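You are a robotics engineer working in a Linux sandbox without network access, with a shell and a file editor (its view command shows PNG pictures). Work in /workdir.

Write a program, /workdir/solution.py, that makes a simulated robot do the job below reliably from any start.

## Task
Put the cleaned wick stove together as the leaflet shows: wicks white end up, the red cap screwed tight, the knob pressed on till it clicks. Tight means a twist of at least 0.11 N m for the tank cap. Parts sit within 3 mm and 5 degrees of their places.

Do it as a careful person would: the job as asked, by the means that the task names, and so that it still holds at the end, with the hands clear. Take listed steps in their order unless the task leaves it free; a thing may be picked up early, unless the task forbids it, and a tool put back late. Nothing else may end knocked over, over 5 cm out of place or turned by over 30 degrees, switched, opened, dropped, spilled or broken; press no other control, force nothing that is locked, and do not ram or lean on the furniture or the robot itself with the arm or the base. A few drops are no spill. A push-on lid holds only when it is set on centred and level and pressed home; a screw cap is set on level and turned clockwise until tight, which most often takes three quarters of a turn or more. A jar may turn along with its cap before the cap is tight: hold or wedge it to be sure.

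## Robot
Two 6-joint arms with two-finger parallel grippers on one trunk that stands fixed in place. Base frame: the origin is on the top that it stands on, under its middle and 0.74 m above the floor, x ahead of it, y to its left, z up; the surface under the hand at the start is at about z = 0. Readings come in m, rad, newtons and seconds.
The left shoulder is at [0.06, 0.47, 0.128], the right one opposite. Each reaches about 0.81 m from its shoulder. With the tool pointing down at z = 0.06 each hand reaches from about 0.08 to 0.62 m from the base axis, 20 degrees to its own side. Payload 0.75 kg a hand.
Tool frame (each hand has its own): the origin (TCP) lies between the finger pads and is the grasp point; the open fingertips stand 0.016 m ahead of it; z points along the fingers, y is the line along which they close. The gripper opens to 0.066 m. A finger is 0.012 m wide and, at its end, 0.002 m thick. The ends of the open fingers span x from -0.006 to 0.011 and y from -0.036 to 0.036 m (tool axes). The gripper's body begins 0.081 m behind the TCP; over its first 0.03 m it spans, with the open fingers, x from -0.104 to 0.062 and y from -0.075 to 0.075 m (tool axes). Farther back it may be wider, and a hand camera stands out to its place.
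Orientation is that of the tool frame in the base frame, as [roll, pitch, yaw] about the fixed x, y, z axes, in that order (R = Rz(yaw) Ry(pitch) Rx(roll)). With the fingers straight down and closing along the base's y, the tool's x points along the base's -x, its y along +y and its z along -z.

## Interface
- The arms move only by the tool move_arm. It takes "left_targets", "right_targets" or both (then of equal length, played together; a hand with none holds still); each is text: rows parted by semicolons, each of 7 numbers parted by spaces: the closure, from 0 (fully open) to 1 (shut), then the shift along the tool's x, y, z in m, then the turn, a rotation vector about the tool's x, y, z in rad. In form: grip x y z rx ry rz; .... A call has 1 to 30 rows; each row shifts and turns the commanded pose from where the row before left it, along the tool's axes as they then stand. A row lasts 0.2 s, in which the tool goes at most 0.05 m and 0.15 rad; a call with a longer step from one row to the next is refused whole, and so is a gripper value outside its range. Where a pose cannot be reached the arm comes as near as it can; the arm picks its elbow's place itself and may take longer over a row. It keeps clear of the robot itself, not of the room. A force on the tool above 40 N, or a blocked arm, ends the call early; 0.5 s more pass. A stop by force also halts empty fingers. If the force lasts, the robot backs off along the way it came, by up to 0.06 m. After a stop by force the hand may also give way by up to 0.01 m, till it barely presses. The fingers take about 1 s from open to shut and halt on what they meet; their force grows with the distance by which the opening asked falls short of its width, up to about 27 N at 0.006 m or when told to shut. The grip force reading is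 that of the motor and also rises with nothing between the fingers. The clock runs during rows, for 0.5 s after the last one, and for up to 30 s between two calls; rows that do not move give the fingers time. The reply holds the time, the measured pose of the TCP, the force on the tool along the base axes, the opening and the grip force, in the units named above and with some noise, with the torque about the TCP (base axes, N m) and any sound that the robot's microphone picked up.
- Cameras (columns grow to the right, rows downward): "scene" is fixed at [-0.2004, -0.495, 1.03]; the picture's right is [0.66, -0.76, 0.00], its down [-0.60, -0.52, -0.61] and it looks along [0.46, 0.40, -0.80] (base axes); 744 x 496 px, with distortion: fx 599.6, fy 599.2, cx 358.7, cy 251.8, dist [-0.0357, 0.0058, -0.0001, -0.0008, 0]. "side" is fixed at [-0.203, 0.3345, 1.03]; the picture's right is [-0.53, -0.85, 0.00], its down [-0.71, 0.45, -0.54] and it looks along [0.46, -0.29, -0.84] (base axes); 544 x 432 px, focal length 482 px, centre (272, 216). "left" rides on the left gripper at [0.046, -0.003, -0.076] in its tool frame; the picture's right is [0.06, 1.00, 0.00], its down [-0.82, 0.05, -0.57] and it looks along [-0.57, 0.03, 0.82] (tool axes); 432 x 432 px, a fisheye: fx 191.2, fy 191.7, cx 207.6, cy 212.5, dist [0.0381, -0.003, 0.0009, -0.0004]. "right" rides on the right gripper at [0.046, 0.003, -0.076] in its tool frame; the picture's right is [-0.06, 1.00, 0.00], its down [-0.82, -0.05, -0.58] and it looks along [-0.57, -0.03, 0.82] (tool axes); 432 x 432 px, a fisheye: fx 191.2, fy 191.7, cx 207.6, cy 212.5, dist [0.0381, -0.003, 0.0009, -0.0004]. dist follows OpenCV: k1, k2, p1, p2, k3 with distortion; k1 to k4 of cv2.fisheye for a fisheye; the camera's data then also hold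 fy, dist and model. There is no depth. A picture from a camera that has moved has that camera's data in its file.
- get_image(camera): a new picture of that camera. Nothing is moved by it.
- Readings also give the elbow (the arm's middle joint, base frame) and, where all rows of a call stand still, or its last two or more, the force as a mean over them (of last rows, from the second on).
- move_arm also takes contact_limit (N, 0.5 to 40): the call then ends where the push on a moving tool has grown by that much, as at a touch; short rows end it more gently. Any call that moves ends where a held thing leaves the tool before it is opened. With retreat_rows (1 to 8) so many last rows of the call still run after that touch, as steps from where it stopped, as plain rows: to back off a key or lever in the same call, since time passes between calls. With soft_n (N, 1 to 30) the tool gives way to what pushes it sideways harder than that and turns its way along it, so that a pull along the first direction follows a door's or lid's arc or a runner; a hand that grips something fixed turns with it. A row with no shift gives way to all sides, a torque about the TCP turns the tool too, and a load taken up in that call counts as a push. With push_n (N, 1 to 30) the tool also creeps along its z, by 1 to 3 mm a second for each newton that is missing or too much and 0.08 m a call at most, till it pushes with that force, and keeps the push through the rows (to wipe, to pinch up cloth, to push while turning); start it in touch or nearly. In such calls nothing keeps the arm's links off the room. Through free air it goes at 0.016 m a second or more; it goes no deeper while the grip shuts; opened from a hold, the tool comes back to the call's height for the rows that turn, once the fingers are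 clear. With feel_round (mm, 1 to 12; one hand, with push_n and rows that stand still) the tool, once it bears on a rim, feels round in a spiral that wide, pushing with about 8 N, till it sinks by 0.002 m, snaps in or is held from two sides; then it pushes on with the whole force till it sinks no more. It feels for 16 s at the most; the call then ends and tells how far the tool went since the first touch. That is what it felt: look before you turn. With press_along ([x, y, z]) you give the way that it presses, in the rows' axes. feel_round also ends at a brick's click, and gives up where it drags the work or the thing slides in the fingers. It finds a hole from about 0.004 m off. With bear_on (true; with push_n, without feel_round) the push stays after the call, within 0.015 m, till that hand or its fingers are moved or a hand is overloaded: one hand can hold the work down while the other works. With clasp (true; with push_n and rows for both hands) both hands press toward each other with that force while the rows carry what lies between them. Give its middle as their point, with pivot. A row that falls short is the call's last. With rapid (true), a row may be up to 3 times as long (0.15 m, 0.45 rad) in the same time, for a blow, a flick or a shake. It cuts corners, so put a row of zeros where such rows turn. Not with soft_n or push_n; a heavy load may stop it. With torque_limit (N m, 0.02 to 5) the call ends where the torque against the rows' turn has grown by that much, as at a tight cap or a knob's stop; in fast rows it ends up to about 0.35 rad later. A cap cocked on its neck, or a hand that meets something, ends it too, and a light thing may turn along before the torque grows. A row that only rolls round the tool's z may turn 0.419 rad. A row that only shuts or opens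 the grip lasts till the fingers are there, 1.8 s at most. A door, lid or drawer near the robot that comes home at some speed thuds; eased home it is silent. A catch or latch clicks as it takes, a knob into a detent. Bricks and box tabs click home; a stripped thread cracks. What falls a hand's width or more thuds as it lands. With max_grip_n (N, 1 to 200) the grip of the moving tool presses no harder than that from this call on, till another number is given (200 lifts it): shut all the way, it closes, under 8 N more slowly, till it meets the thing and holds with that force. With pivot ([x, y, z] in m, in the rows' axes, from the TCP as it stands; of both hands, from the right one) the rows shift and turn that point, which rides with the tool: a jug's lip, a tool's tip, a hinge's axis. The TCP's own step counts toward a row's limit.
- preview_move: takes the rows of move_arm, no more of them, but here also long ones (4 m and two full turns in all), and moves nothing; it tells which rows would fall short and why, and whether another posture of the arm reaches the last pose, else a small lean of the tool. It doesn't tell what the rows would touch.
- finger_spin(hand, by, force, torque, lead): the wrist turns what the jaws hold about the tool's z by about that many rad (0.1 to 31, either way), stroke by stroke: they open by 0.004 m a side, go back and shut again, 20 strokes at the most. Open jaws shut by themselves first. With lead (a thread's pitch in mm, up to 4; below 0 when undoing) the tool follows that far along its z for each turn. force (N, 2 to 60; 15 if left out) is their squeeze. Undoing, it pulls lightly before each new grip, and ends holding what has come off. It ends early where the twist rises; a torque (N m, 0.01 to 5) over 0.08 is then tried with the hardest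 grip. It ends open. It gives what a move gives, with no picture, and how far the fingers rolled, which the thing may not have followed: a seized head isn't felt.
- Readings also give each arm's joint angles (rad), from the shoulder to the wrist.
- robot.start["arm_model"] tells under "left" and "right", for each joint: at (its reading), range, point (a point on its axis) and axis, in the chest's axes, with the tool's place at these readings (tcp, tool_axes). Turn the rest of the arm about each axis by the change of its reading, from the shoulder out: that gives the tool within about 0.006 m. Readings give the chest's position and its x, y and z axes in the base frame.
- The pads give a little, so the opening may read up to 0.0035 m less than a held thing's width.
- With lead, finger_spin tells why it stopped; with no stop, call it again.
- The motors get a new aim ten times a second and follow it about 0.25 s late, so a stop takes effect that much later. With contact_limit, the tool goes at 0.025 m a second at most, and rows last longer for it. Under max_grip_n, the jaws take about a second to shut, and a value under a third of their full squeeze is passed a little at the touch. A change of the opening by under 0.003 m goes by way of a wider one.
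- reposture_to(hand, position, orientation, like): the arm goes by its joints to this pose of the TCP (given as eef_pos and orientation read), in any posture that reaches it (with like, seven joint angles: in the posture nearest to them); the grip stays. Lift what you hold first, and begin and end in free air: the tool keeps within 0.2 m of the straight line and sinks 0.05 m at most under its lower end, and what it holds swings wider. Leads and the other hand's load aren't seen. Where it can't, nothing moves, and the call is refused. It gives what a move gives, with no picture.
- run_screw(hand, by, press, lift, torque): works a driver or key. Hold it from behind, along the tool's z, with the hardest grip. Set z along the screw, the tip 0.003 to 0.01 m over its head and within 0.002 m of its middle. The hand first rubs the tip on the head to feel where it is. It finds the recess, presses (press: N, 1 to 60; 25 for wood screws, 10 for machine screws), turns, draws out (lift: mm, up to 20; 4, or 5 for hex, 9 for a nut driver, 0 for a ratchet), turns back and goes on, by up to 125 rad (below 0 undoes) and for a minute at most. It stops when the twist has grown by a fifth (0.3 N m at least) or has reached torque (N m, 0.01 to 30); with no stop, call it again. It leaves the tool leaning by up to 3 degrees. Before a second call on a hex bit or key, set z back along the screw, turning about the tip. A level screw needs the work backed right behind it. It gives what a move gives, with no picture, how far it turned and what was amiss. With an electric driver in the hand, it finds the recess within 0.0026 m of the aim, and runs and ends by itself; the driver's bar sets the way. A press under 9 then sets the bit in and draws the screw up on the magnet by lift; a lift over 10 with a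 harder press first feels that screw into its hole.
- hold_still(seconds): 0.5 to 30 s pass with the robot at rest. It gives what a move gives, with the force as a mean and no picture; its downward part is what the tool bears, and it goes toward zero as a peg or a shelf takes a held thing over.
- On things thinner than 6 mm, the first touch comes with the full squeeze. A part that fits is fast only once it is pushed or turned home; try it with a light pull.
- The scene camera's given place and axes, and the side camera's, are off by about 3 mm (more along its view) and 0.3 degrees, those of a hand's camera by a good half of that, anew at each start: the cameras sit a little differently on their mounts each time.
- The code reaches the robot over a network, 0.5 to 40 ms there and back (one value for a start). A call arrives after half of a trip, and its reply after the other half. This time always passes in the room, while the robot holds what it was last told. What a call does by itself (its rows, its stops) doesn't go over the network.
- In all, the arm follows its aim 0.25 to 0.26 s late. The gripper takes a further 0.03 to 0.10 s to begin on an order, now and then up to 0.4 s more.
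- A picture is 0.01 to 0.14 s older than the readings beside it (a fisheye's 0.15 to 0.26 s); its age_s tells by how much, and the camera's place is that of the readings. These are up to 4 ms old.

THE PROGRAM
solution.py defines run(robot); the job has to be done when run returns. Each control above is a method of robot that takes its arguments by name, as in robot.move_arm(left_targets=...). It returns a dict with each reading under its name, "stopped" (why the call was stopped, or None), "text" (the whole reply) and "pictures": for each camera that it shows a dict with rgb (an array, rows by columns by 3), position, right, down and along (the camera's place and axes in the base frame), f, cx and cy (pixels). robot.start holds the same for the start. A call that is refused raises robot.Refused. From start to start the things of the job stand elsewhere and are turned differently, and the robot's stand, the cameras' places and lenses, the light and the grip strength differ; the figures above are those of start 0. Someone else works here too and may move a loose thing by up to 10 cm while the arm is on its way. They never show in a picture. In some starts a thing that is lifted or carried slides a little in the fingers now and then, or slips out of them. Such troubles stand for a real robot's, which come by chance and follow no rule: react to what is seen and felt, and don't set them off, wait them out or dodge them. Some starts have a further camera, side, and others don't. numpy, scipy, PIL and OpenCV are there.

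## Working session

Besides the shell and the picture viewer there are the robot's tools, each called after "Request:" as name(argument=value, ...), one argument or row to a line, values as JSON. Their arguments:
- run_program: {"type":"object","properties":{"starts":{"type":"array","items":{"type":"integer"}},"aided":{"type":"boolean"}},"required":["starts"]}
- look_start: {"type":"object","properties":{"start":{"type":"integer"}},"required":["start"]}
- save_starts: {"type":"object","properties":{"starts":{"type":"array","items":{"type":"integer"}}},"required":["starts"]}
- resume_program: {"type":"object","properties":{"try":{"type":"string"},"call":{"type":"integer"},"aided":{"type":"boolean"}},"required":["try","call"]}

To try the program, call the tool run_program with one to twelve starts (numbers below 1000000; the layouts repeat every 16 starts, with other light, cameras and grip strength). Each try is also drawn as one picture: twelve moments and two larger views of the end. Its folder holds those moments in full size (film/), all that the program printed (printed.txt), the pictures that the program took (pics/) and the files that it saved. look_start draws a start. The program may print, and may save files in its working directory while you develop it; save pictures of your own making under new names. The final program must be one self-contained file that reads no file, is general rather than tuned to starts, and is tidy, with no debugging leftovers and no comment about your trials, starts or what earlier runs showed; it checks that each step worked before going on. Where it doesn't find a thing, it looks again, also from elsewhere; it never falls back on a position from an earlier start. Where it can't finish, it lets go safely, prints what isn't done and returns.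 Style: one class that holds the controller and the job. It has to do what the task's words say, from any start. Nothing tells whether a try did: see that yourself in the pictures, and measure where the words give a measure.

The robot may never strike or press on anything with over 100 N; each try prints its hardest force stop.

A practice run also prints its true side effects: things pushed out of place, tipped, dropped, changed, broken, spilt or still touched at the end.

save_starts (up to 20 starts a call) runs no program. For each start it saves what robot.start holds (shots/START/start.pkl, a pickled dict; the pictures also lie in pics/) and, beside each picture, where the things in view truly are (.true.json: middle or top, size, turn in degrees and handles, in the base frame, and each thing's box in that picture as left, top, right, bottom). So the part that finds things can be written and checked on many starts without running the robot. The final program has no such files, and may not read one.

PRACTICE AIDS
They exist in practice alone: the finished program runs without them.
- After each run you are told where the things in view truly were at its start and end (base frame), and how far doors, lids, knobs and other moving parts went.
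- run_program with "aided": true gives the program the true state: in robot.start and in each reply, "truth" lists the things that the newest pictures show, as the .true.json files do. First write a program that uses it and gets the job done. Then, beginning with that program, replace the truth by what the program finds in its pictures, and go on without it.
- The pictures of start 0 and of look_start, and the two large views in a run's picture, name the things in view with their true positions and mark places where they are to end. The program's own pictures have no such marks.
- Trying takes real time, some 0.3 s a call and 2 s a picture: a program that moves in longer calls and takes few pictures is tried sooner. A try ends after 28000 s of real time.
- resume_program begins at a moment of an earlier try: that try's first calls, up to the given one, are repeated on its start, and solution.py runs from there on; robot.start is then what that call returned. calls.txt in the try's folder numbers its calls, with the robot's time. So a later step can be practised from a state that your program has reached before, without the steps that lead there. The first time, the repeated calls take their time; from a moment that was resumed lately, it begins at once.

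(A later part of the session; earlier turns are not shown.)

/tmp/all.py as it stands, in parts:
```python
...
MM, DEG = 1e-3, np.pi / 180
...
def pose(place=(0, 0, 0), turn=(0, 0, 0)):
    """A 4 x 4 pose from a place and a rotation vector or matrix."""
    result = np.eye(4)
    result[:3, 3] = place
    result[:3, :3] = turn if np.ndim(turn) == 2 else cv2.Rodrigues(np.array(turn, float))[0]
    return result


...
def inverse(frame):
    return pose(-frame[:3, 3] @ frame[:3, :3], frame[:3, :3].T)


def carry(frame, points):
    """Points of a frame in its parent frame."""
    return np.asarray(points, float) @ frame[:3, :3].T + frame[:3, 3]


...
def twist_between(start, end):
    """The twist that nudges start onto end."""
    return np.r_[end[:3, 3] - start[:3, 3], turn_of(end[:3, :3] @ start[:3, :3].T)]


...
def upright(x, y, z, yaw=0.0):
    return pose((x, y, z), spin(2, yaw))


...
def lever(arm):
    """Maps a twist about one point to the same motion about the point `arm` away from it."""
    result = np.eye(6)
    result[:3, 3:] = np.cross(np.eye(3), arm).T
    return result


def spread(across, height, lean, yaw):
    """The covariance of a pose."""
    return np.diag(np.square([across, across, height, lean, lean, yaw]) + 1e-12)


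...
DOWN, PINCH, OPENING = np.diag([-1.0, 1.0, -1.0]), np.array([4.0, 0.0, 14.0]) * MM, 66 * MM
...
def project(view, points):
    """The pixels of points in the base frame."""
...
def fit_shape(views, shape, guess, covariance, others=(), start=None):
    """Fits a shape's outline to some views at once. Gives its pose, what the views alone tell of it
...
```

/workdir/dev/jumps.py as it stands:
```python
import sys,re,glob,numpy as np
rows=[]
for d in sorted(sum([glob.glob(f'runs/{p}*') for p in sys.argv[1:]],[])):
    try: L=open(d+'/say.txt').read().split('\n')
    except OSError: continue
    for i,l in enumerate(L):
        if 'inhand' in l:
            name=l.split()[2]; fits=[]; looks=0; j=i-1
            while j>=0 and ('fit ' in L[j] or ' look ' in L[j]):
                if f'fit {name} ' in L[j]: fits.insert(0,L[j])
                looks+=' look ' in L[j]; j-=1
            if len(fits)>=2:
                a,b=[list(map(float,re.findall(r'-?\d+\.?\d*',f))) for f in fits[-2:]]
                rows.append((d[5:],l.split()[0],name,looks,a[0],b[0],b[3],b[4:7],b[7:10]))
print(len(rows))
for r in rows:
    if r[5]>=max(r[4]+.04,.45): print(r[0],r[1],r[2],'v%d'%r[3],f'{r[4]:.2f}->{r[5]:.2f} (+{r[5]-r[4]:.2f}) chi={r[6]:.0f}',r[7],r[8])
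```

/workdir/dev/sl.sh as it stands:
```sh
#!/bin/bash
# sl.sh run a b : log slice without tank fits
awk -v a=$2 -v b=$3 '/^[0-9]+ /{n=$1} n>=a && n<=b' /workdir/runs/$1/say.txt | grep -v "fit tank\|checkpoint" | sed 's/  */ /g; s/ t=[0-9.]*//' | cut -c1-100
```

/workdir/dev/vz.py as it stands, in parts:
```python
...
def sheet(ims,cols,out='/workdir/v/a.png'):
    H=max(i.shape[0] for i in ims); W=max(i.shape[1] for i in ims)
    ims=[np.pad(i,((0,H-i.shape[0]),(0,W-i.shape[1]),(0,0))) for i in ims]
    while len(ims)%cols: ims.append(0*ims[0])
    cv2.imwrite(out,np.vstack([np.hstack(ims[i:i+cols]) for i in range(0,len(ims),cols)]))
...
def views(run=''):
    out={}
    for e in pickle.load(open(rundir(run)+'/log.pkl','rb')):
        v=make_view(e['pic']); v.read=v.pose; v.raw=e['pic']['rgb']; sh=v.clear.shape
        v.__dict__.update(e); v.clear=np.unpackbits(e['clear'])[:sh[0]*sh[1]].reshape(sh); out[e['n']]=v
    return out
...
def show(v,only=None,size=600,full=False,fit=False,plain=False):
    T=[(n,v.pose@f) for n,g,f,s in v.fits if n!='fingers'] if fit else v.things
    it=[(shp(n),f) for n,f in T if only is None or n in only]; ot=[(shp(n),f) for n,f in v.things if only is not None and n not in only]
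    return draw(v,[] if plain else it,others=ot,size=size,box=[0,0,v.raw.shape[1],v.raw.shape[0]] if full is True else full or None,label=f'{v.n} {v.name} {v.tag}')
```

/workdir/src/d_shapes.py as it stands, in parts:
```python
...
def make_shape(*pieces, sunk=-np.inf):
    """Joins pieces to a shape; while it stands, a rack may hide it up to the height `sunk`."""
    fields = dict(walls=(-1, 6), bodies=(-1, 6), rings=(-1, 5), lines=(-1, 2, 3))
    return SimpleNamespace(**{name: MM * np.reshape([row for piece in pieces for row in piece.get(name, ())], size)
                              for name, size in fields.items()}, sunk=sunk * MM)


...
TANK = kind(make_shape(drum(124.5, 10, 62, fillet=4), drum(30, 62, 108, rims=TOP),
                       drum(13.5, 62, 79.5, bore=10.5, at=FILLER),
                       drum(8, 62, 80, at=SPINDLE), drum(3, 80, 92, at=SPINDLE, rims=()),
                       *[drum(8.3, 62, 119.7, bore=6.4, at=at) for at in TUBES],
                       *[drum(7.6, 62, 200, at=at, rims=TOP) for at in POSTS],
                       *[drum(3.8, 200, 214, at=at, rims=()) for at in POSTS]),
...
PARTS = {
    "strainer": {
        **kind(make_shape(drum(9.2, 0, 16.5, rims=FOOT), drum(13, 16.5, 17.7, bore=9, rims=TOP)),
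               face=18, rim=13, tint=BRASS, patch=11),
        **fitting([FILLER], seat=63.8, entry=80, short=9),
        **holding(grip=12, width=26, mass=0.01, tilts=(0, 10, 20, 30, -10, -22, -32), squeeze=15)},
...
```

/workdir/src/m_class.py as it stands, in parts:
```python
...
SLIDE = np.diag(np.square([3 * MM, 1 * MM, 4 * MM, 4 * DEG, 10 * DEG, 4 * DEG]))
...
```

Request:
run_program(
  starts=[6011,49,77,4009,4014,103,5012,4002],
  aided=true,
)

```text
start 6011: the program ran to its end; ended at 209 s after 143 calls; force stops 0; side effects: none; picture: runs/033_start6011/film.png
truly, at the start (base frame, m): fuel strainer middle [0.041, 0.086, 0.009], turned 150.0 degrees; burner ring middle [0.268, -0.454, 0.024], turned -91.0 degrees; stove wick middle [0.263, 0.368, 0.038], turned -90.0 degrees; stove wick middle [0.263, 0.333, 0.038], turned -90.0 degrees; stove wick middle [0.263, 0.298, 0.038], turned -90.0 degrees; stove wick middle [0.263, 0.263, 0.038], turned -90.0 degrees; stove wick middle [0.263, 0.228, 0.038], turned -90.0 degrees; stove wick middle [0.263, 0.193, 0.038], turned -90.0 degrees; stove wick middle [0.263, 0.158, 0.038], turned -90.0 degrees; stove wick middle [0.263, 0.123, 0.038], turned -90.0 degrees; inner sleeve middle [0.043, -0.144, 0.035], turned 168.0 degrees; middle sleeve middle [0.454, -0.478, 0.047], turned -91.0 degrees; outer sleeve middle [0.445, -0.322, 0.054], turned -91.0 degrees; flame spreader middle [0.266, -0.294, 0.018], turned -72.0 degrees; pot stand middle [0.413, 0.245, 0.02], turned -90.0 degrees; tank cap middle [0.21, 0.245, 0.013], turned -90.0 degrees
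truly, at the end (base frame, m): fuel strainer middle [0.238, -0.112, 0.073], turned 136.0 degrees; burner ring middle [0.268, -0.454, 0.024], turned -91.0 degrees; stove wick middle [0.263, 0.368, 0.038], turned -90.0 degrees; stove wick middle [0.263, 0.333, 0.038], turned -90.0 degrees; stove wick middle [0.263, 0.298, 0.038], turned -90.0 degrees; stove wick middle [0.263, 0.263, 0.038], turned -90.0 degrees; stove wick middle [0.263, 0.228, 0.038], turned -90.0 degrees; stove wick middle [0.263, 0.193, 0.038], turned -90.0 degrees; stove wick middle [0.263, 0.158, 0.038], turned -90.0 degrees; stove wick middle [0.263, 0.123, 0.038], turned -90.0 degrees; inner sleeve middle [0.043, -0.144, 0.035], turned 168.0 degrees; middle sleeve middle [0.454, -0.478, 0.047], turned -91.0 degrees; outer sleeve middle [0.445, -0.322, 0.054], turned -91.0 degrees; flame spreader middle [0.266, -0.294, 0.018], turned -72.0 degrees; pot stand middle [0.413, 0.245, 0.02], turned -90.0 degrees; tank cap middle [0.21, 0.245, 0.013], turned -90.0 degrees

start 49: the program ran to its end; ended at 235 s after 144 calls; force stops 0; side effects: none; picture: runs/033_start49/film.png
truly, at the start (base frame, m): fuel strainer middle [0.222, 0.455, 0.009], turned 112.0 degrees; burner ring middle [0.236, -0.471, 0.024], turned -88.0 degrees; stove wick middle [0.263, 0.367, 0.038], turned -90.0 degrees; stove wick middle [0.263, 0.332, 0.038], turned -90.0 degrees; stove wick middle [0.263, 0.297, 0.038], turned -90.0 degrees; stove wick middle [0.263, 0.262, 0.038], turned -90.0 degrees; stove wick middle [0.263, 0.227, 0.038], turned -90.0 degrees; stove wick middle [0.263, 0.192, 0.038], turned -90.0 degrees; stove wick middle [0.263, 0.157, 0.038], turned -90.0 degrees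; stove wick middle [0.263, 0.122, 0.038], turned -90.0 degrees; inner sleeve middle [0.134, -0.161, 0.035], turned 99.0 degrees; middle sleeve middle [0.424, -0.488, 0.047], turned -88.0 degrees; outer sleeve middle [0.408, -0.332, 0.054], turned -88.0 degrees; flame spreader middle [0.188, -0.308, 0.018], turned -88.0 degrees; pot stand middle [0.413, 0.245, 0.02], turned -90.0 degrees; tank cap middle [0.222, 0.247, 0.013], turned -18.0 degrees
truly, at the end (base frame, m): fuel strainer middle [0.238, -0.113, 0.073], turned -86.0 degrees; burner ring middle [0.236, -0.471, 0.024], turned -88.0 degrees; stove wick middle [0.263, 0.367, 0.038], turned -90.0 degrees; stove wick middle [0.263, 0.332, 0.038], turned -90.0 degrees; stove wick middle [0.263, 0.297, 0.038], turned -90.0 degrees; stove wick middle [0.263, 0.262, 0.038], turned -90.0 degrees; stove wick middle [0.263, 0.227, 0.038], turned -90.0 degrees; stove wick middle [0.263, 0.192, 0.038], turned -90.0 degrees; stove wick middle [0.263, 0.157, 0.038], turned -90.0 degrees; stove wick middle [0.263, 0.122, 0.038], turned -90.0 degrees; inner sleeve middle [0.134, -0.161, 0.035], turned 99.0 degrees; middle sleeve middle [0.424, -0.488, 0.047], turned -88.0 degrees; outer sleeve middle [0.408, -0.332, 0.054], turned -88.0 degrees; flame spreader middle [0.188, -0.308, 0.018], turned -88.0 degrees; pot stand middle [0.413, 0.245, 0.02], turned -90.0 degrees; tank cap middle [0.222, 0.247, 0.013], turned -18.0 degrees

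start 77: the program ran to its end; ended at 234 s after 173 calls; force stops 0; side effects: none; picture: runs/033_start77/film.png
truly, at the start (base frame, m): fuel strainer middle [0.132, 0.321, 0.009], turned -49.0 degrees; burner ring middle [0.241, -0.48, 0.024], turned -85.0 degrees; stove wick middle [0.263, 0.368, 0.038], turned -90.0 degrees; stove wick middle [0.263, 0.333, 0.038], turned -90.0 degrees; stove wick middle [0.263, 0.298, 0.038], turned -90.0 degrees; stove wick middle [0.263, 0.263, 0.038], turned -90.0 degrees; stove wick middle [0.263, 0.228, 0.038], turned -90.0 degrees; stove wick middle [0.263, 0.193, 0.038], turned -90.0 degrees; stove wick middle [0.263, 0.158, 0.038], turned -90.0 degrees; stove wick middle [0.263, 0.123, 0.038], turned -90.0 degrees; inner sleeve middle [0.124, -0.118, 0.035], turned 86.0 degrees; middle sleeve middle [0.429, -0.486, 0.047], turned -85.0 degrees; outer sleeve middle [0.405, -0.332, 0.054], turned -85.0 degrees; flame spreader middle [0.25, -0.326, 0.018], turned 143.0 degrees; pot stand middle [0.413, 0.245, 0.02], turned -90.0 degrees; tank cap middle [0.21, 0.245, 0.013], turned -90.0 degrees
truly, at the end (base frame, m): fuel strainer middle [0.238, -0.113, 0.073], turned 180.0 degrees; burner ring middle [0.241, -0.48, 0.024], turned -85.0 degrees; stove wick middle [0.263, 0.368, 0.038], turned -90.0 degrees; stove wick middle [0.263, 0.333, 0.038], turned -90.0 degrees; stove wick middle [0.263, 0.298, 0.038], turned -90.0 degrees; stove wick middle [0.263, 0.263, 0.038], turned -90.0 degrees; stove wick middle [0.263, 0.228, 0.038], turned -90.0 degrees; stove wick middle [0.263, 0.193, 0.038], turned -90.0 degrees; stove wick middle [0.263, 0.158, 0.038], turned -90.0 degrees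; stove wick middle [0.263, 0.123, 0.038], turned -90.0 degrees; inner sleeve middle [0.124, -0.118, 0.035], turned 86.0 degrees; middle sleeve middle [0.429, -0.486, 0.047], turned -85.0 degrees; outer sleeve middle [0.405, -0.332, 0.054], turned -85.0 degrees; flame spreader middle [0.25, -0.326, 0.018], turned 143.0 degrees; pot stand middle [0.413, 0.245, 0.02], turned -90.0 degrees; tank cap middle [0.21, 0.245, 0.013], turned -90.0 degrees

start 4009: the program ran to its end; ended at 208 s after 146 calls; force stops 0; side effects: none; picture: runs/033_start4009/film.png
truly, at the start (base frame, m): fuel strainer middle [0.303, 0.46, 0.009], turned 31.0 degrees; burner ring middle [0.267, -0.49, 0.024], turned -89.0 degrees; stove wick middle [0.244, 0.361, 0.038], turned -90.0 degrees; stove wick middle [0.244, 0.326, 0.038], turned -90.0 degrees; stove wick middle [0.244, 0.291, 0.038], turned -90.0 degrees; stove wick middle [0.243, 0.256, 0.038], turned -90.0 degrees; stove wick middle [0.243, 0.221, 0.038], turned -90.0 degrees; stove wick middle [0.243, 0.186, 0.038], turned -90.0 degrees; stove wick middle [0.243, 0.151, 0.038], turned -90.0 degrees; stove wick middle [0.243, 0.116, 0.038], turned -90.0 degrees; inner sleeve middle [0.136, 0.017, 0.035], turned -81.0 degrees; middle sleeve middle [0.455, -0.508, 0.047], turned -89.0 degrees; outer sleeve middle [0.44, -0.352, 0.054], turned -89.0 degrees; flame spreader middle [0.219, -0.328, 0.018], turned -89.0 degrees; pot stand middle [0.393, 0.238, 0.02], turned -90.0 degrees; tank cap middle [0.19, 0.239, 0.013], turned -90.0 degrees
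truly, at the end (base frame, m): fuel strainer middle [0.237, -0.112, 0.073], turned -58.0 degrees; burner ring middle [0.267, -0.49, 0.024], turned -89.0 degrees; stove wick middle [0.244, 0.361, 0.038], turned -90.0 degrees; stove wick middle [0.244, 0.326, 0.038], turned -90.0 degrees; stove wick middle [0.244, 0.291, 0.038], turned -90.0 degrees; stove wick middle [0.243, 0.256, 0.038], turned -90.0 degrees; stove wick middle [0.243, 0.221, 0.038], turned -90.0 degrees; stove wick middle [0.243, 0.186, 0.038], turned -90.0 degrees; stove wick middle [0.243, 0.151, 0.038], turned -90.0 degrees; stove wick middle [0.243, 0.116, 0.038], turned -90.0 degrees; inner sleeve middle [0.136, 0.017, 0.035], turned -81.0 degrees; middle sleeve middle [0.455, -0.508, 0.047], turned -89.0 degrees; outer sleeve middle [0.44, -0.352, 0.054], turned -89.0 degrees; flame spreader middle [0.219, -0.328, 0.018], turned -89.0 degrees; pot stand middle [0.393, 0.238, 0.02], turned -90.0 degrees; tank cap middle [0.19, 0.239, 0.013], turned -90.0 degrees

start 4014: the program ran to its end; ended at 228 s after 155 calls; force stops 0; side effects: none; picture: runs/033_start4014/film.png
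truly, at the start (base frame, m): fuel strainer middle [0.204, 0.449, 0.009], turned -26.0 degrees; burner ring middle [0.271, -0.459, 0.024], turned -90.0 degrees; stove wick middle [0.263, 0.367, 0.038], turned -90.0 degrees; stove wick middle [0.263, 0.332, 0.038], turned -90.0 degrees; stove wick middle [0.263, 0.297, 0.038], turned -90.0 degrees; stove wick middle [0.263, 0.262, 0.038], turned -90.0 degrees; stove wick middle [0.263, 0.227, 0.038], turned -90.0 degrees; stove wick middle [0.263, 0.192, 0.038], turned -90.0 degrees; stove wick middle [0.263, 0.157, 0.038], turned -90.0 degrees; stove wick middle [0.263, 0.122, 0.038], turned -90.0 degrees; inner sleeve middle [0.251, -0.32, 0.039], turned 96.0 degrees; middle sleeve middle [0.458, -0.481, 0.047], turned -90.0 degrees; outer sleeve middle [0.447, -0.325, 0.054], turned -90.0 degrees; flame spreader middle [0.093, -0.196, 0.014], turned 153.0 degrees; pot stand middle [0.413, 0.245, 0.02], turned -90.0 degrees; tank cap middle [0.21, 0.245, 0.013], turned -90.0 degrees
truly, at the end (base frame, m): fuel strainer middle [0.238, -0.113, 0.073], turned 135.0 degrees; burner ring middle [0.271, -0.459, 0.024], turned -90.0 degrees; stove wick middle [0.263, 0.367, 0.038], turned -90.0 degrees; stove wick middle [0.263, 0.332, 0.038], turned -90.0 degrees; stove wick middle [0.263, 0.297, 0.038], turned -90.0 degrees; stove wick middle [0.263, 0.262, 0.038], turned -90.0 degrees; stove wick middle [0.263, 0.227, 0.038], turned -90.0 degrees; stove wick middle [0.263, 0.192, 0.038], turned -90.0 degrees; stove wick middle [0.263, 0.157, 0.038], turned -90.0 degrees; stove wick middle [0.263, 0.122, 0.038], turned -90.0 degrees; inner sleeve middle [0.251, -0.32, 0.039], turned 96.0 degrees; middle sleeve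 middle [0.458, -0.481, 0.047], turned -90.0 degrees; outer sleeve middle [0.447, -0.325, 0.054], turned -90.0 degrees; flame spreader middle [0.093, -0.196, 0.014], turned 153.0 degrees; pot stand middle [0.413, 0.245, 0.02], turned -90.0 degrees; tank cap middle [0.21, 0.245, 0.013], turned -90.0 degrees

start 103: the program ran to its end; ended at 214 s after 139 calls; force stops 0; side effects: none; picture: runs/033_start103/film.png
truly, at the start (base frame, m): fuel strainer middle [0.36, 0.111, 0.013], turned 178.0 degrees; burner ring middle [0.247, -0.466, 0.024], turned 7.0 degrees; stove wick middle [0.244, 0.364, 0.038], turned -87.0 degrees; stove wick middle [0.246, 0.329, 0.038], turned -87.0 degrees; stove wick middle [0.248, 0.294, 0.038], turned -87.0 degrees; stove wick middle [0.25, 0.259, 0.038], turned -87.0 degrees; stove wick middle [0.252, 0.224, 0.038], turned -87.0 degrees; stove wick middle [0.253, 0.189, 0.038], turned -87.0 degrees; stove wick middle [0.255, 0.154, 0.038], turned -87.0 degrees; stove wick middle [0.257, 0.12, 0.038], turned -87.0 degrees; inner sleeve middle [0.106, -0.196, 0.035], turned 86.0 degrees; middle sleeve middle [0.439, -0.502, 0.047], turned -89.0 degrees; outer sleeve middle [0.426, -0.346, 0.054], turned -89.0 degrees; flame spreader middle [0.11, -0.085, 0.014], turned 7.0 degrees; pot stand middle [0.4, 0.25, 0.02], turned -87.0 degrees; tank cap middle [0.198, 0.239, 0.013], turned -87.0 degrees
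truly, at the end (base frame, m): fuel strainer middle [0.237, -0.112, 0.073], turned 176.0 degrees; burner ring middle [0.247, -0.466, 0.024], turned 7.0 degrees; stove wick middle [0.244, 0.364, 0.038], turned -87.0 degrees; stove wick middle [0.246, 0.329, 0.038], turned -87.0 degrees; stove wick middle [0.248, 0.294, 0.038], turned -87.0 degrees; stove wick middle [0.25, 0.259, 0.038], turned -87.0 degrees; stove wick middle [0.252, 0.224, 0.038], turned -87.0 degrees; stove wick middle [0.253, 0.189, 0.038], turned -87.0 degrees; stove wick middle [0.255, 0.154, 0.038], turned -87.0 degrees; stove wick middle [0.257, 0.12, 0.038], turned -87.0 degrees; inner sleeve middle [0.106, -0.196, 0.035], turned 86.0 degrees; middle sleeve middle [0.439, -0.502, 0.047], turned -89.0 degrees; outer sleeve middle [0.426, -0.346, 0.054], turned -89.0 degrees; flame spreader middle [0.11, -0.085, 0.014], turned 7.0 degrees; pot stand middle [0.4, 0.25, 0.02], turned -87.0 degrees; tank cap middle [0.198, 0.239, 0.013], turned -87.0 degrees

start 5012: the program ran to its end; ended at 243 s after 146 calls; force stops 0; side effects: none; picture: runs/033_start5012/film.png
truly, at the start (base frame, m): fuel strainer middle [0.305, 0.418, 0.009], turned -130.0 degrees; burner ring middle [0.251, -0.485, 0.024], turned -94.0 degrees; stove wick middle [0.263, 0.367, 0.038], turned -90.0 degrees; stove wick middle [0.263, 0.332, 0.038], turned -90.0 degrees; stove wick middle [0.263, 0.297, 0.038], turned -90.0 degrees; stove wick middle [0.263, 0.262, 0.038], turned -90.0 degrees; stove wick middle [0.263, 0.227, 0.038], turned -90.0 degrees; stove wick middle [0.263, 0.192, 0.038], turned -90.0 degrees; stove wick middle [0.263, 0.157, 0.038], turned -90.0 degrees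; stove wick middle [0.263, 0.122, 0.038], turned -90.0 degrees; inner sleeve middle [0.122, -0.088, 0.035], turned -165.0 degrees; middle sleeve middle [0.436, -0.521, 0.047], turned -94.0 degrees; outer sleeve middle [0.436, -0.364, 0.054], turned -94.0 degrees; flame spreader middle [0.219, -0.319, 0.018], turned -94.0 degrees; pot stand middle [0.413, 0.245, 0.02], turned -90.0 degrees; tank cap middle [0.21, 0.245, 0.013], turned -90.0 degrees
truly, at the end (base frame, m): fuel strainer middle [0.238, -0.113, 0.073], turned -144.0 degrees; burner ring middle [0.251, -0.485, 0.024], turned -94.0 degrees; stove wick middle [0.263, 0.367, 0.038], turned -90.0 degrees; stove wick middle [0.263, 0.332, 0.038], turned -90.0 degrees; stove wick middle [0.263, 0.297, 0.038], turned -90.0 degrees; stove wick middle [0.263, 0.262, 0.038], turned -90.0 degrees; stove wick middle [0.263, 0.227, 0.038], turned -90.0 degrees; stove wick middle [0.263, 0.192, 0.038], turned -90.0 degrees; stove wick middle [0.263, 0.157, 0.038], turned -90.0 degrees; stove wick middle [0.263, 0.122, 0.038], turned -90.0 degrees; inner sleeve middle [0.122, -0.088, 0.035], turned -165.0 degrees; middle sleeve middle [0.436, -0.521, 0.047], turned -94.0 degrees; outer sleeve middle [0.436, -0.364, 0.054], turned -94.0 degrees; flame spreader middle [0.219, -0.319, 0.018], turned -94.0 degrees; pot stand middle [0.413, 0.245, 0.02], turned -90.0 degrees; tank cap middle [0.21, 0.245, 0.013], turned -90.0 degrees

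start 4002: the program ran to its end; ended at 222 s after 141 calls; force stops 0; side effects: none; picture: runs/033_start4002/film.png
truly, at the start (base frame, m): fuel strainer middle [0.226, 0.37, 0.013], turned -164.0 degrees; burner ring middle [0.239, -0.475, 0.024], turned -87.0 degrees; stove wick middle [0.263, 0.367, 0.038], turned -90.0 degrees; stove wick middle [0.263, 0.332, 0.038], turned -90.0 degrees; stove wick middle [0.263, 0.297, 0.038], turned -90.0 degrees; stove wick middle [0.263, 0.262, 0.038], turned -90.0 degrees; stove wick middle [0.263, 0.227, 0.038], turned -90.0 degrees; stove wick middle [0.263, 0.192, 0.038], turned -90.0 degrees; stove wick middle [0.263, 0.157, 0.038], turned -90.0 degrees; stove wick middle [0.263, 0.122, 0.038], turned -90.0 degrees; inner sleeve middle [0.278, -0.309, 0.039], turned -87.0 degrees; middle sleeve middle [0.427, -0.487, 0.047], turned -87.0 degrees; outer sleeve middle [0.408, -0.332, 0.054], turned -87.0 degrees; flame spreader middle [0.12, -0.149, 0.014], turned 70.0 degrees; pot stand middle [0.413, 0.245, 0.02], turned -90.0 degrees; tank cap middle [0.21, 0.245, 0.013], turned -90.0 degrees
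truly, at the end (base frame, m): fuel strainer middle [0.238, -0.112, 0.073], turned 75.0 degrees; burner ring middle [0.239, -0.475, 0.024], turned -87.0 degrees; stove wick middle [0.263, 0.367, 0.038], turned -90.0 degrees; stove wick middle [0.263, 0.332, 0.038], turned -90.0 degrees; stove wick middle [0.263, 0.297, 0.038], turned -90.0 degrees; stove wick middle [0.263, 0.262, 0.038], turned -90.0 degrees; stove wick middle [0.263, 0.227, 0.038], turned -90.0 degrees; stove wick middle [0.263, 0.192, 0.038], turned -90.0 degrees; stove wick middle [0.263, 0.157, 0.038], turned -90.0 degrees; stove wick middle [0.263, 0.122, 0.038], turned -90.0 degrees; inner sleeve middle [0.278, -0.309, 0.039], turned -87.0 degrees; middle sleeve middle [0.427, -0.487, 0.047], turned -87.0 degrees; outer sleeve middle [0.408, -0.332, 0.054], turned -87.0 degrees; flame spreader middle [0.12, -0.149, 0.014], turned 70.0 degrees; pot stand middle [0.413, 0.245, 0.02], turned -90.0 degrees; tank cap middle [0.21, 0.245, 0.013], turned -90.0 degrees
```

```bash
cd /workdir && python3 dev/ev.py 033; python3 dev/jumps.py 033 | grep knob; for d in runs/033_*; do echo $d; grep "inhand knob\|SEATED knob\|snap" $d/say.txt | sed 's/  */ /g; s/inhand knob//' | cut -c1-80; done
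```

```text
033_start49 st [120 slid knob -1,0,0,0,6,0] kn
033_start77 [90 NOTE again] st kn
033_start103 st kn
033_start4002 st kn
033_start4009 st [138 slid knob -2,0,0,2,10,-1] kn
033_start4014 st [124 slid knob -1,0,2,-1,6,-0] kn
033_start5012 st kn
033_start6011 st kn
033_start4002 108 knob v1 0.53->0.71 (+0.18) chi=5 [-0.5, -2.1, -0.7] [0.8, 5.0, -0.9]
033_start4002 123 knob v2 0.55->0.62 (+0.07) chi=2 [0.3, 0.5, 1.9] [-8.5, 0.2, -0.4]
033_start4002 131 knob v1 0.57->0.63 (+0.06) chi=1 [-0.4, -0.8, -0.1] [-1.6, 0.7, 0.1]
033_start4009 138 knob v1 0.61->0.73 (+0.12) chi=3 [-0.1, 1.0, -0.3] [4.8, 1.1, 0.3]
033_start49 127 knob v2 0.53->0.60 (+0.07) chi=1 [-0.2, 0.4, 2.1] [-8.2, -0.3, 0.0]
033_start5012 127 knob v2 0.50->0.55 (+0.05) chi=2 [-0.2, 0.6, 2.1] [-9.3, -0.6, 0.1]
033_start6011 103 knob v1 0.72->0.77 (+0.05) chi=1 [0.1, 1.1, -1.3] [0.9, 5.5, 0.2]
033_start6011 119 knob v2 0.51->0.55 (+0.04) chi=2 [-0.6, 0.3, 2.2] [-8.3, 0.1, 0.2]
033_start6011 134 knob v1 0.60->0.64 (+0.04) chi=1 [0.0, -0.1, -0.4] [1.5, 0.6, 0.1]
033_start77 133 knob v1 0.66->0.72 (+0.06) chi=3 [0.0, 1.9, -1.2] [1.4, 5.3, 0.4]
runs/033_start103
103  w=27.1 s=0.67 [-0.9 0.0 -1.1] [-0.8 4.8 0.0]
111  w=27.1 s=0.59 [-0.4 -0.1 -0.5] [0.0 5.8 -0.0]
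118  w=27.1 s=0.60 [-0.3 0.0 -0.8] [0.5 5.8 -0.0]
128  w=27.1 s=0.58 [-0.4 0.0 -0.9] [0.7 5.8 -0.1]
131 >> reposture_to None heard: snap
137 SEATED knob [0.0 0.0 0.0] [0.0 0.0 0.0]
runs/033_start4002
108  w=27.4 s=0.71 [-0.6 -0.3 2.3] [-0.9 5.5 0.6]
116  w=27.4 s=0.68 [-0.3 0.1 2.7] [-0.1 6.0 0.2]
123  w=27.4 s=0.62 [1.6 0.4 0.8] [0.2 -2.5 0.7]
128 >> move_arm None heard: snap
131  w=27.0 s=0.63 [1.1 0.2 0.8] [0.9 -4.3 0.5]
137 SEATED knob [0.0 0.0 0.0] [0.0 0.0 0.0]
runs/033_start4009
109  w=26.9 s=0.79 [-1.8 0.1 0.1] [-0.3 5.1 -0.5]
117  w=26.9 s=0.73 [-2.4 -0.1 0.8] [0.5 5.6 -0.4]
125  w=26.9 s=0.62 [-1.9 -0.0 0.1] [0.8 5.6 -0.5]
136 >> move_arm None heard: snap
138  w=27.3 s=0.73 [-1.8 0.0 0.4] [1.8 10.4 -0.7]
144 SEATED knob [0.0 0.0 0.0] [0.0 0.0 0.0]
runs/033_start4014
115  w=27.0 s=0.75 [-0.8 -0.4 2.0] [-0.8 5.8 0.0]
124  w=27.0 s=0.68 [-1.2 0.1 2.3] [-0.7 6.4 -0.2]
131  w=27.0 s=0.60 [-0.8 0.2 1.7] [-0.4 6.5 -0.2]
144  w=27.0 s=0.69 [-1.0 0.2 1.9] [-0.1 6.5 -0.3]
147 >> reposture_to None heard: snap
153 SEATED knob [0.0 0.0 0.0] [0.0 0.0 0.0]
runs/033_start49
112  w=26.9 s=0.72 [-0.9 -0.2 -0.2] [-0.1 5.6 0.4]
120  w=26.9 s=0.62 [-0.8 0.2 0.1] [0.4 6.2 0.2]
127  w=26.9 s=0.60 [0.8 -0.1 -2.0] [0.3 -1.3 0.2]
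133 >> move_arm None heard: snap
136  w=26.9 s=0.56 [0.8 0.2 -2.0] [0.4 -2.2 0.9]
142 SEATED knob [0.0 0.0 0.0] [0.0 0.0 0.0]
runs/033_start5012
110  w=27.0 s=0.70 [-1.1 -0.1 1.2] [-0.6 5.0 -0.5]
120  w=27.0 s=0.61 [-1.0 -0.2 1.6] [0.4 5.6 -0.5]
127  w=27.0 s=0.55 [1.1 -0.6 -0.5] [-0.3 -3.5 -0.7]
133 >> move_arm None heard: snap
136  w=27.0 s=0.55 [1.0 -0.6 -0.5] [-0.2 -4.5 -0.8]
142 SEATED knob [0.0 0.0 0.0] [0.0 0.0 0.0]
runs/033_start6011
103  w=27.4 s=0.77 [-1.2 0.2 -0.1] [-0.7 5.6 -0.4]
112  w=27.4 s=0.65 [-1.4 0.1 0.1] [0.5 5.6 -0.4]
119  w=27.4 s=0.51 [-1.1 -0.0 -0.6] [1.1 5.5 -0.2]
134  w=27.4 s=0.60 [-1.2 0.0 -0.5] [1.4 5.8 0.3]
135 >> reposture_to None heard: snap
141 SEATED knob [0.0 0.0 0.0] [0.0 0.0 0.0]
runs/033_start77
133  w=27.2 s=0.72 [-1.0 -0.2 1.3] [-1.6 5.5 -0.1]
142  w=27.2 s=0.68 [-0.5 0.1 1.3] [-0.5 5.9 -0.4]
148  w=27.2 s=0.56 [-0.3 -0.0 1.3] [-0.1 5.7 -0.8]
163  w=27.2 s=0.60 [-0.3 -0.1 1.4] [0.1 5.7 -1.2]
165 >> reposture_to None heard: snap
171 SEATED knob [0.0 0.0 0.0] [0.0 0.0 0.0]
```

```bash
cd /workdir && cat dev/sv.py; sed -n 30,60p dev/vz.py; cat dev/knobcal.py; bash dev/sl.sh 033_start5012 95 142 | grep -v "  at \|settle" | head -60
```

```text
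from vz import *
# sv.py run size cols spec...   spec = n[:names][:f(ull)|p(lain)|t(fit)|x0,y0,x1,y1]
V=views(sys.argv[1]); ims=[]
for s in sys.argv[4:]:
    a=s.split(':')+['','','']
    ims.append(show(V[int(a[0])],a[1].split(',') if a[1] else None,int(sys.argv[2]),list(map(int,a[3].split(','))) if a[3] else 'f' in a[2] or 'p' in a[2],'t' in a[2],'p' in a[2]))
sheet(ims,int(sys.argv[3]))
    im=(255*(im/255.)**.7).astype(np.uint8)
    for p,w in pts:
        q=((p-box[:2]+.5)*k-.5)*16
        cv2.circle(im,(int(q[0]),int(q[1])),12,(0,255,0) if w>.25 else (255,0,255),-1,cv2.LINE_AA,4)
    cv2.putText(im,label,(3,14),0,.5,(0,255,255))
    return im
def sheet(ims,cols,out='/workdir/v/a.png'):
    H=max(i.shape[0] for i in ims); W=max(i.shape[1] for i in ims)
    ims=[np.pad(i,((0,H-i.shape[0]),(0,W-i.shape[1]),(0,0))) for i in ims]
    while len(ims)%cols: ims.append(0*ims[0])
    cv2.imwrite(out,np.vstack([np.hstack(ims[i:i+cols]) for i in range(0,len(ims),cols)]))
def rundir(run=''):
    return sorted(glob.glob(f'/workdir/runs/*{run}'))[-1]
def views(run=''):
    out={}
    for e in pickle.load(open(rundir(run)+'/log.pkl','rb')):
        v=make_view(e['pic']); v.read=v.pose; v.raw=e['pic']['rgb']; sh=v.clear.shape
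        v.__dict__.update(e); v.clear=np.unpackbits(e['clear'])[:sh[0]*sh[1]].reshape(sh); out[e['n']]=v
    return out
def shp(n): return TANK['shape'] if n=='tank' else PARTS[n]['shape'] if n in PARTS else make_shape(filling(17,0,22,[(0,0)]),circle(7,22))
def show(v,only=None,size=600,full=False,fit=False,plain=False):
    T=[(n,v.pose@f) for n,g,f,s in v.fits if n!='fingers'] if fit else v.things
    it=[(shp(n),f) for n,f in T if only is None or n in only]; ot=[(shp(n),f) for n,f in v.things if only is not None and n not in only]
    return draw(v,[] if plain else it,others=ot,size=size,box=[0,0,v.raw.shape[1],v.raw.shape[0]] if full is True else full or None,label=f'{v.n} {v.name} {v.tag}')
from vz import *
import re
# close views of a seated part: fit with candidate shapes, report pose relative to the seat
name=sys.argv[1]; cache=f'/tmp/{name}_views.pkl'
if not os.path.exists(cache):
    D=[]
    for d in sorted(glob.glob('/workdir/runs/02[68]_*')):
        V=[v for v in views(d.split('/')[-1]).values() if v.tag==name]; own=[v for v in V if v.name==V[0].name]
        D.append((d[-4:],own[1],own[2],own[-2],own[-1],V[-1]))
    pickle.dump(D,open(cache,'wb'))
D=pickle.load(open(cache,'rb'))
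for rf,rt,h in eval(sys.argv[2]):
    sh=make_shape(drum(rf,0,min(20,h-.8),rims=FOOT),circle(rt,h)); out=[]
    for d,pre,lift,held,free,side in [r for r in D if name in dict(r[1].things)]:
        row=[]
        for v in (held,free,side):
            T=dict(v.things)['tank']@pose(MM*np.array([*SPINDLE,80]))
            f=fit_shape([v],sh,T,spread(2*MM,3*MM,6*DEG,0)); t=twist_between(T,f.pose); row+=[f.support,t[2]/MM,t[3:]@v.tool[:3,1]/DEG]
        for v in (pre,):
            T=upright(*dict(v.things)[name][:2,3],.004)
            f=fit_shape([v],sh,T,spread(2*MM,3*MM,6*DEG,0)); t=twist_between(T,f.pose); row+=[f.support,t[2]/MM,t[3:]@v.tool[:3,1]/DEG]
        out.append(row)
    print((rf,rt,h),np.median(out,0),'\n     sd',np.std(out,0))
99 look left knob
 fit fingers s=0.53 n=215 sh=1 chi=15 [0.2 0.2 0.0] [-0.1 0.0 0.1]
 fit knob s=0.63 n=81 sh=1 chi=1 [-0.6 -0.1 1.7] [0.1 -0.2 0.0]
 fit knob s=0.64 n=81 sh=1 chi=1 [-0.6 -0.2 1.7] [0.1 -0.2 0.0]
105 look left knob
 fit knob s=0.58 n=112 sh=1 chi=1 [-0.2 -0.1 1.0] [0.0 -0.2 0.0]
 fit knob s=0.58 n=112 sh=1 chi=1 [-0.2 -0.1 1.0] [0.0 -0.2 0.0]
110 look left knob
 fit knob s=0.70 n=74 sh=1 chi=4 [0.1 -0.0 -1.2] [0.7 5.1 -0.1]
 fit knob s=0.71 n=72 sh=1 chi=1 [0.2 0.0 -1.4] [0.9 5.2 -0.1]
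110 inhand knob w=27.0 s=0.70 [-1.1 -0.1 1.2] [-0.6 5.0 -0.5]
110 travel right [95.3 -143.7 219.2] 3 poses 0.0s worst 0.00
113 look right knob
113 travel left [240.2 -43.1 143.4] 25 poses 0.5s worst 0.24
118 look right knob
120 look left knob
 fit knob s=0.61 n=74 sh=1 chi=2 [-0.3 0.2 -0.6] [0.6 1.1 -0.0]
 fit knob s=0.62 n=74 sh=1 chi=0 [-0.4 0.1 -0.6] [0.3 1.9 -0.0]
120 inhand knob w=27.0 s=0.61 [-1.0 -0.2 1.6] [0.4 5.6 -0.5]
120 at knob [0.8 -0.5 41.9] [0.0 0.8 0.2] F [3.5 -6.8 0.5]
125 look left knob
127 look right knob
 fit knob s=0.50 n=15 sh=1 chi=2 [-0.1 -0.0 -0.4] [-0.2 0.2 0.0]
 fit knob s=0.55 n=14 sh=1 chi=2 [-0.2 0.6 2.1] [-9.3 -0.6 0.1]
127 inhand knob w=27.0 s=0.55 [1.1 -0.6 -0.5] [-0.3 -3.5 -0.7]
133 >> move_arm None heard: snap
133 at knob [0.2 0.6 -0.2] [0.2 0.0 -0.0] F [2.5 -10.1 -1.2]
134 at knob [0.3 0.7 -0.2] [-0.1 -0.1 0.1] F [2.2 -7.6 1.1]
136 look left knob
 fit knob s=0.55 n=72 sh=1 chi=2 [-0.1 -0.4 -0.2] [-1.0 0.1 0.2]
 fit knob s=0.57 n=74 sh=1 chi=1 [-0.2 -0.5 0.1] [-2.4 0.5 0.0]
136 inhand knob w=27.0 s=0.55 [1.0 -0.6 -0.5] [-0.2 -4.5 -0.8]
136 at knob [0.3 0.0 -0.2] [-1.1 0.0 0.3] F [2.3 -7.9 -0.1]
140 look left knob
 fit fingers s=0.41 n=216 sh=1 chi=16 [-0.3 0.1 0.1] [0.0 -0.1 -0.1]
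142 look right knob
 fit knob s=0.61 n=39 sh=1 chi=0 [0.2 -0.2 -0.2] [-0.4 -0.1 0.0]
 fit knob s=0.64 n=40 sh=1 chi=0 [0.1 -0.5 -0.1] [-2.1 0.1 -0.0]
142 at knob [0.1 -0.1 -0.0] [-0.2 -0.0 -0.0] F [-1.8 7.0 -0.7]
142 SEATED knob [0.0 0.0 0.0] [0.0 0.0 0.0]
142 travel left [311.0 370.4 270.0] 30 poses 0.6s worst 0.24
```

```bash
cd /workdir/dev && python3 - <<'EOF'
from vz import *
V=views('033_start5012'); ims=[]
for n in (105,110,125):
    v=V[n]; c=project(v,carry(dict(v.things)['knob'],[0,0,.01])); b=[int(c[0]-48),int(c[1]-48)]; b+=[b[0]+96,b[1]+96]
    ims.append(show(v,['knob'],480,b,False,True))
for n in (105,110,125):
    v=V[n]; c=project(v,carry(dict(v.things)['knob'],[0,0,.01])); b=[int(c[0]-48),int(c[1]-48)]; b+=[b[0]+96,b[1]+96]
    ims.append(show(v,['knob'],480,b,False,False))
sheet(ims,3)
EOF
```

```text
(no output)
```

View /workdir/v/a.png

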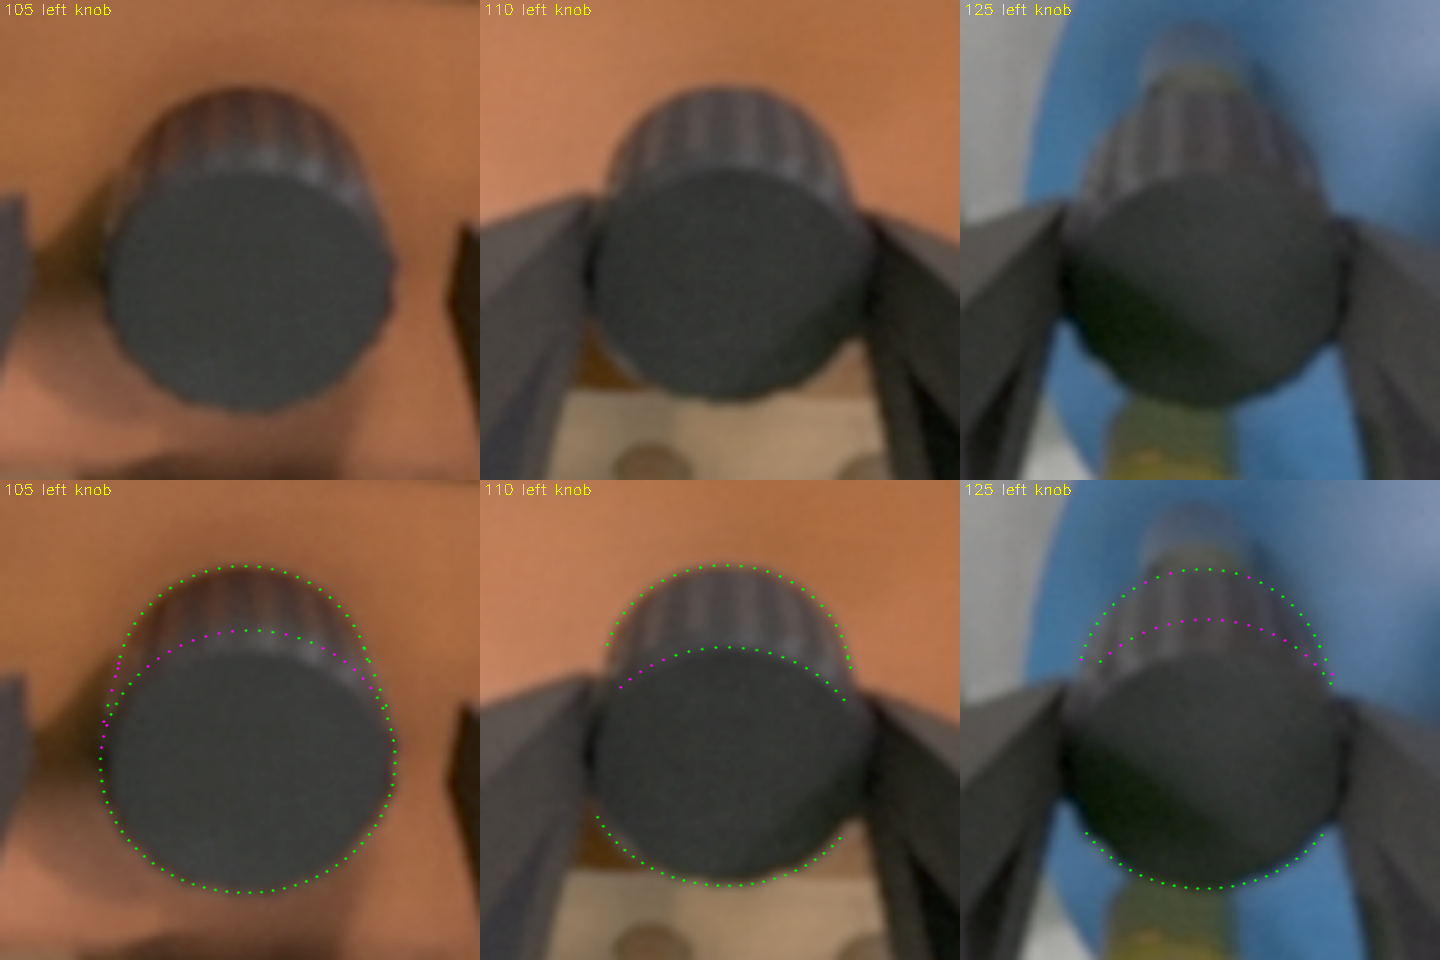

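```bash
cd /workdir/dev && cat > knobcal2.py <<'EOF'
from vz import *
from multiprocessing import Pool
name=sys.argv[1]; cache=f'/tmp/{name}_views2.pkl'
if not os.path.exists(cache):
    D=[]
    for d in sorted(glob.glob('/workdir/runs/028_*')+glob.glob('/workdir/runs/033_*' if name=='knob' else '/workdir/runs/024_*')):
        V=[v for v in views(d.split('/')[-1]).values() if v.tag==name and name in dict(v.things)]
        W=PARTS[name]['width']; held=[v for v in V if v.w<W+.002]
        if not held: continue
        pre=[v for v in V if v.name==held[0].name and v.n<held[0].n][-1]
        side=[v for v in V if v.name!=held[0].name and v.n==held[2].n+2]
        for v in [pre]+held[:4]+side: v.pic=v.raw=None
        D.append((d[-4:],pre,held[:4],side))
    pickle.dump(D,open(cache,'wb'))
D=pickle.load(open(cache,'rb'))
def one(expr):
    sh=make_shape(*eval(expr)); out=[]
    for d,pre,held,side in D:
        T=dict(pre.things)[name]; T=upright(*T[:3,3]); f=fit_shape([pre],sh,T,spread(2*MM,3*MM,.1*DEG,0)); H=inverse(pre.tool)@f.pose; row=[]; z0=f.pose[2,3]/MM
        for vs in [[pre],[held[0]],[held[1]],[held[2]],[held[2]]+side,[held[3]]]:
            v=vs[0]; T=v.tool@H; J=lever(T[:3,3]-carry(v.tool,PINCH))@np.kron(np.eye(2),v.tool[:3,:3])
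            f=fit_shape(vs,sh,T,J@SLIDE@J.T,[(TANK['shape'],dict(v.things)['tank'])]); t=twist_between(T,f.pose); row.append([f.support,t[3:]@v.tool[:3,1]/DEG])
        row.append([z0-4*(z0>2),(inverse(dict(v.things)['tank'])@f.pose)[2,3]/MM])
        out.append(row)
    out=np.array(out)
    return f"{expr}\n   sup {out[:,:6,0].mean(0)} tilt {np.median(out[:,:6,1],0).round(1)} rms {np.sqrt((out[:,:6,1]**2).mean(0)).round(1)} n>4: {(abs(out[:,:6,1])>4).sum()} z {np.median(out[:,6],0).round(1)}"
with Pool(8) as p: print(*p.map(one,sys.argv[2:]),sep='\n')
EOF
nproc; OMP_NUM_THREADS=1 python3 knobcal2.py knob "drum(14,0,20,rims=FOOT),circle(13.4,20.8)" "drum(14,0,18.8,rims=FOOT),circle(13.7,19.6)" "drum(14,0,18.5),circle(12.5,20)" "drum(14,0,19),circle(13,20)" "drum(14,0,18.8),circle(12.8,20)" "drum(14,0,19,rims=FOOT),circle(13,20)" "drum(14,0,19,rims=FOOT),circle(13.2,20.2)" "drum(13.8,0,19,rims=FOOT),circle(13,20.2)" "drum(13.8,0,19),circle(12.8,20)"
```

```text
2
drum(14,0,20,rims=FOOT),circle(13.4,20.8)
   sup [0.62 0.74 0.68 0.67 0.61 0.65] tilt [-3.3  3.6  3.8  3.9 -3.2  3.6] rms [3.3 3.7 3.8 3.9 4.2 5.1] n>4: 34 z [-0.8 78.5]
drum(14,0,18.8,rims=FOOT),circle(13.7,19.6)
   sup [0.64 0.74 0.68 0.66 0.62 0.64] tilt [-1.4  5.5  5.7  5.7  2.2  5.3] rms [1.3 5.5 5.6 6.6 4.6 8.2] n>4: 88 z [ 0.  79.6]
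drum(14,0,18.5),circle(12.5,20)
   sup [0.54 0.6  0.54 0.54 0.55 0.55] tilt [0.8 0.9 7.1 7.3 1.6 7.1] rms [0.9 2.6 6.1 6.9 4.6 6.6] n>4: 57 z [ 0.9 80.6]
drum(14,0,19),circle(13,20)
   sup [0.55 0.61 0.58 0.57 0.57 0.58] tilt [2.5 2.6 2.9 3.  2.9 2.9] rms [2.5 3.  3.7 4.4 3.8 4. ] n>4: 17 z [ 0.2 79.8]
drum(14,0,18.8),circle(12.8,20)
   sup [0.55 0.61 0.57 0.56 0.57 0.57] tilt [1.7 1.9 2.2 2.4 2.2 5. ] rms [1.8 2.9 3.3 4.7 3.1 5.1] n>4: 25 z [ 0.3 80.2]
drum(14,0,19,rims=FOOT),circle(13,20)
   sup [0.61 0.74 0.68 0.66 0.65 0.66] tilt [2.4 2.7 2.8 2.8 2.6 2.7] rms [3.5 2.8 2.8 2.8 2.8 3.9] n>4: 12 z [ 1.  80.4]
drum(14,0,19,rims=FOOT),circle(13.2,20.2)
   sup [0.62 0.75 0.68 0.67 0.62 0.64] tilt [-3.5  3.3  3.5  3.4  3.2  3.2] rms [3.6 3.3 3.4 3.5 3.3 8.1] n>4: 17 z [ 0.4 80.2]
drum(13.8,0,19,rims=FOOT),circle(13,20.2)
   sup [0.61 0.74 0.68 0.65 0.67 0.64] tilt [2.2 3.1 3.2 3.2 3.1 3. ] rms [3.4 3.1 3.2 3.8 3.1 6.4] n>4: 12 z [ 1.3 81.2]
drum(13.8,0,19),circle(12.8,20)
   sup [0.55 0.61 0.58 0.58 0.58 0.58] tilt [2.3 2.5 2.6 3.2 2.8 3. ] rms [2.3 4.4 4.1 4.9 3.9 4.6] n>4: 32 z [ 1.2 80.7]
```

```bash
cd /workdir/dev && sed -i 's/Pool(8)/Pool(2)/' knobcal2.py && OMP_NUM_THREADS=1 python3 knobcal2.py knob "drum(14,0,19,rims=FOOT),circle(12.7,20.6)" "drum(14,0,19,rims=FOOT),circle(12.7,20)" "drum(14,0,19,rims=FOOT),circle(12.5,20.3)" "drum(13.8,0,19,rims=FOOT),circle(12.6,20.5)" "drum(13.8,0,19,rims=FOOT),circle(12.4,20.2)" "drum(14.2,0,19,rims=FOOT),circle(12.9,20.6)"; OMP_NUM_THREADS=1 python3 knobcal2.py cap "drum(18,0,17,rims=FOOT),circle(17.1,17.8)" "drum(18,0,17,rims=FOOT),circle(16.7,18.2)" "drum(18,0,17,rims=FOOT),circle(16.7,18.8)" "drum(18,0,17,rims=FOOT),circle(16.4,18.4)"
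```

```text
drum(14,0,19,rims=FOOT),circle(12.7,20.6)
   sup [0.6  0.75 0.67 0.65 0.66 0.65] tilt [1.  1.2 1.2 1.2 1.2 1.2] rms [2.2 1.6 1.2 1.3 1.2 4.6] n>4: 8 z [ 0.6 80.9]
drum(14,0,19,rims=FOOT),circle(12.7,20)
   sup [0.59 0.74 0.66 0.65 0.66 0.65] tilt [1.3 1.5 1.5 1.5 1.6 1.6] rms [2.1 1.5 1.6 1.9 1.7 2.8] n>4: 5 z [ 1.4 81.6]
drum(14,0,19,rims=FOOT),circle(12.5,20.3)
   sup [0.59 0.74 0.66 0.64 0.65 0.65] tilt [0.4 0.5 0.6 0.5 0.7 0.6] rms [1.3 1.3 0.7 0.7 0.8 3.9] n>4: 6 z [ 1.7 82.1]
drum(13.8,0,19,rims=FOOT),circle(12.6,20.5)
   sup [0.61 0.75 0.67 0.66 0.67 0.65] tilt [1.2 1.4 1.4 1.4 1.5 1.4] rms [2.2 1.4 1.4 1.5 1.6 5. ] n>4: 7 z [ 1.4 81.8]
drum(13.8,0,19,rims=FOOT),circle(12.4,20.2)
   sup [0.6  0.74 0.66 0.65 0.64 0.65] tilt [0.5 0.8 0.8 0.8 1.  0.8] rms [1.7 1.4 0.9 0.9 1.9 3.8] n>4: 8 z [ 2.5 82.9]
drum(14.2,0,19,rims=FOOT),circle(12.9,20.6)
   sup [0.6  0.75 0.67 0.66 0.61 0.65] tilt [1.2 1.4 1.4 1.4 1.2 1.5] rms [2.3 1.7 1.5 1.8 1.9 2.7] n>4: 9 z [-0.4 79.5]
drum(18,0,17,rims=FOOT),circle(17.1,17.8)
   sup [0.67 0.66 0.73 0.72 0.72 0.72] tilt [-0.   0.1 -0.5  1.   1.8  1.6] rms [0.7 1.6 1.6 1.9 2.  3. ] n>4: 6 z [-0.4 77.8]
drum(18,0,17,rims=FOOT),circle(16.7,18.2)
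   sup [0.7  0.67 0.76 0.76 0.75 0.76] tilt [0.  0.6 1.  1.1 1.1 3. ] rms [0.8 1.3 1.2 1.2 1.2 3. ] n>4: 3 z [-0.5 77.8]
drum(18,0,17,rims=FOOT),circle(16.7,18.8)
   sup [0.69 0.66 0.78 0.77 0.75 0.78] tilt [-0.2  0.5  0.7  0.7  0.7  2.7] rms [0.9 0.8 0.8 0.9 0.9 2.7] n>4: 3 z [-1.2 76.9]
drum(18,0,17,rims=FOOT),circle(16.4,18.4)
   sup [0.69 0.66 0.76 0.75 0.74 0.76] tilt [-1.  -0.2  0.1  0.1  0.   2.1] rms [1.6 1.1 0.4 0.5 0.5 2.3] n>4: 1 z [-0.2 77.8]
```

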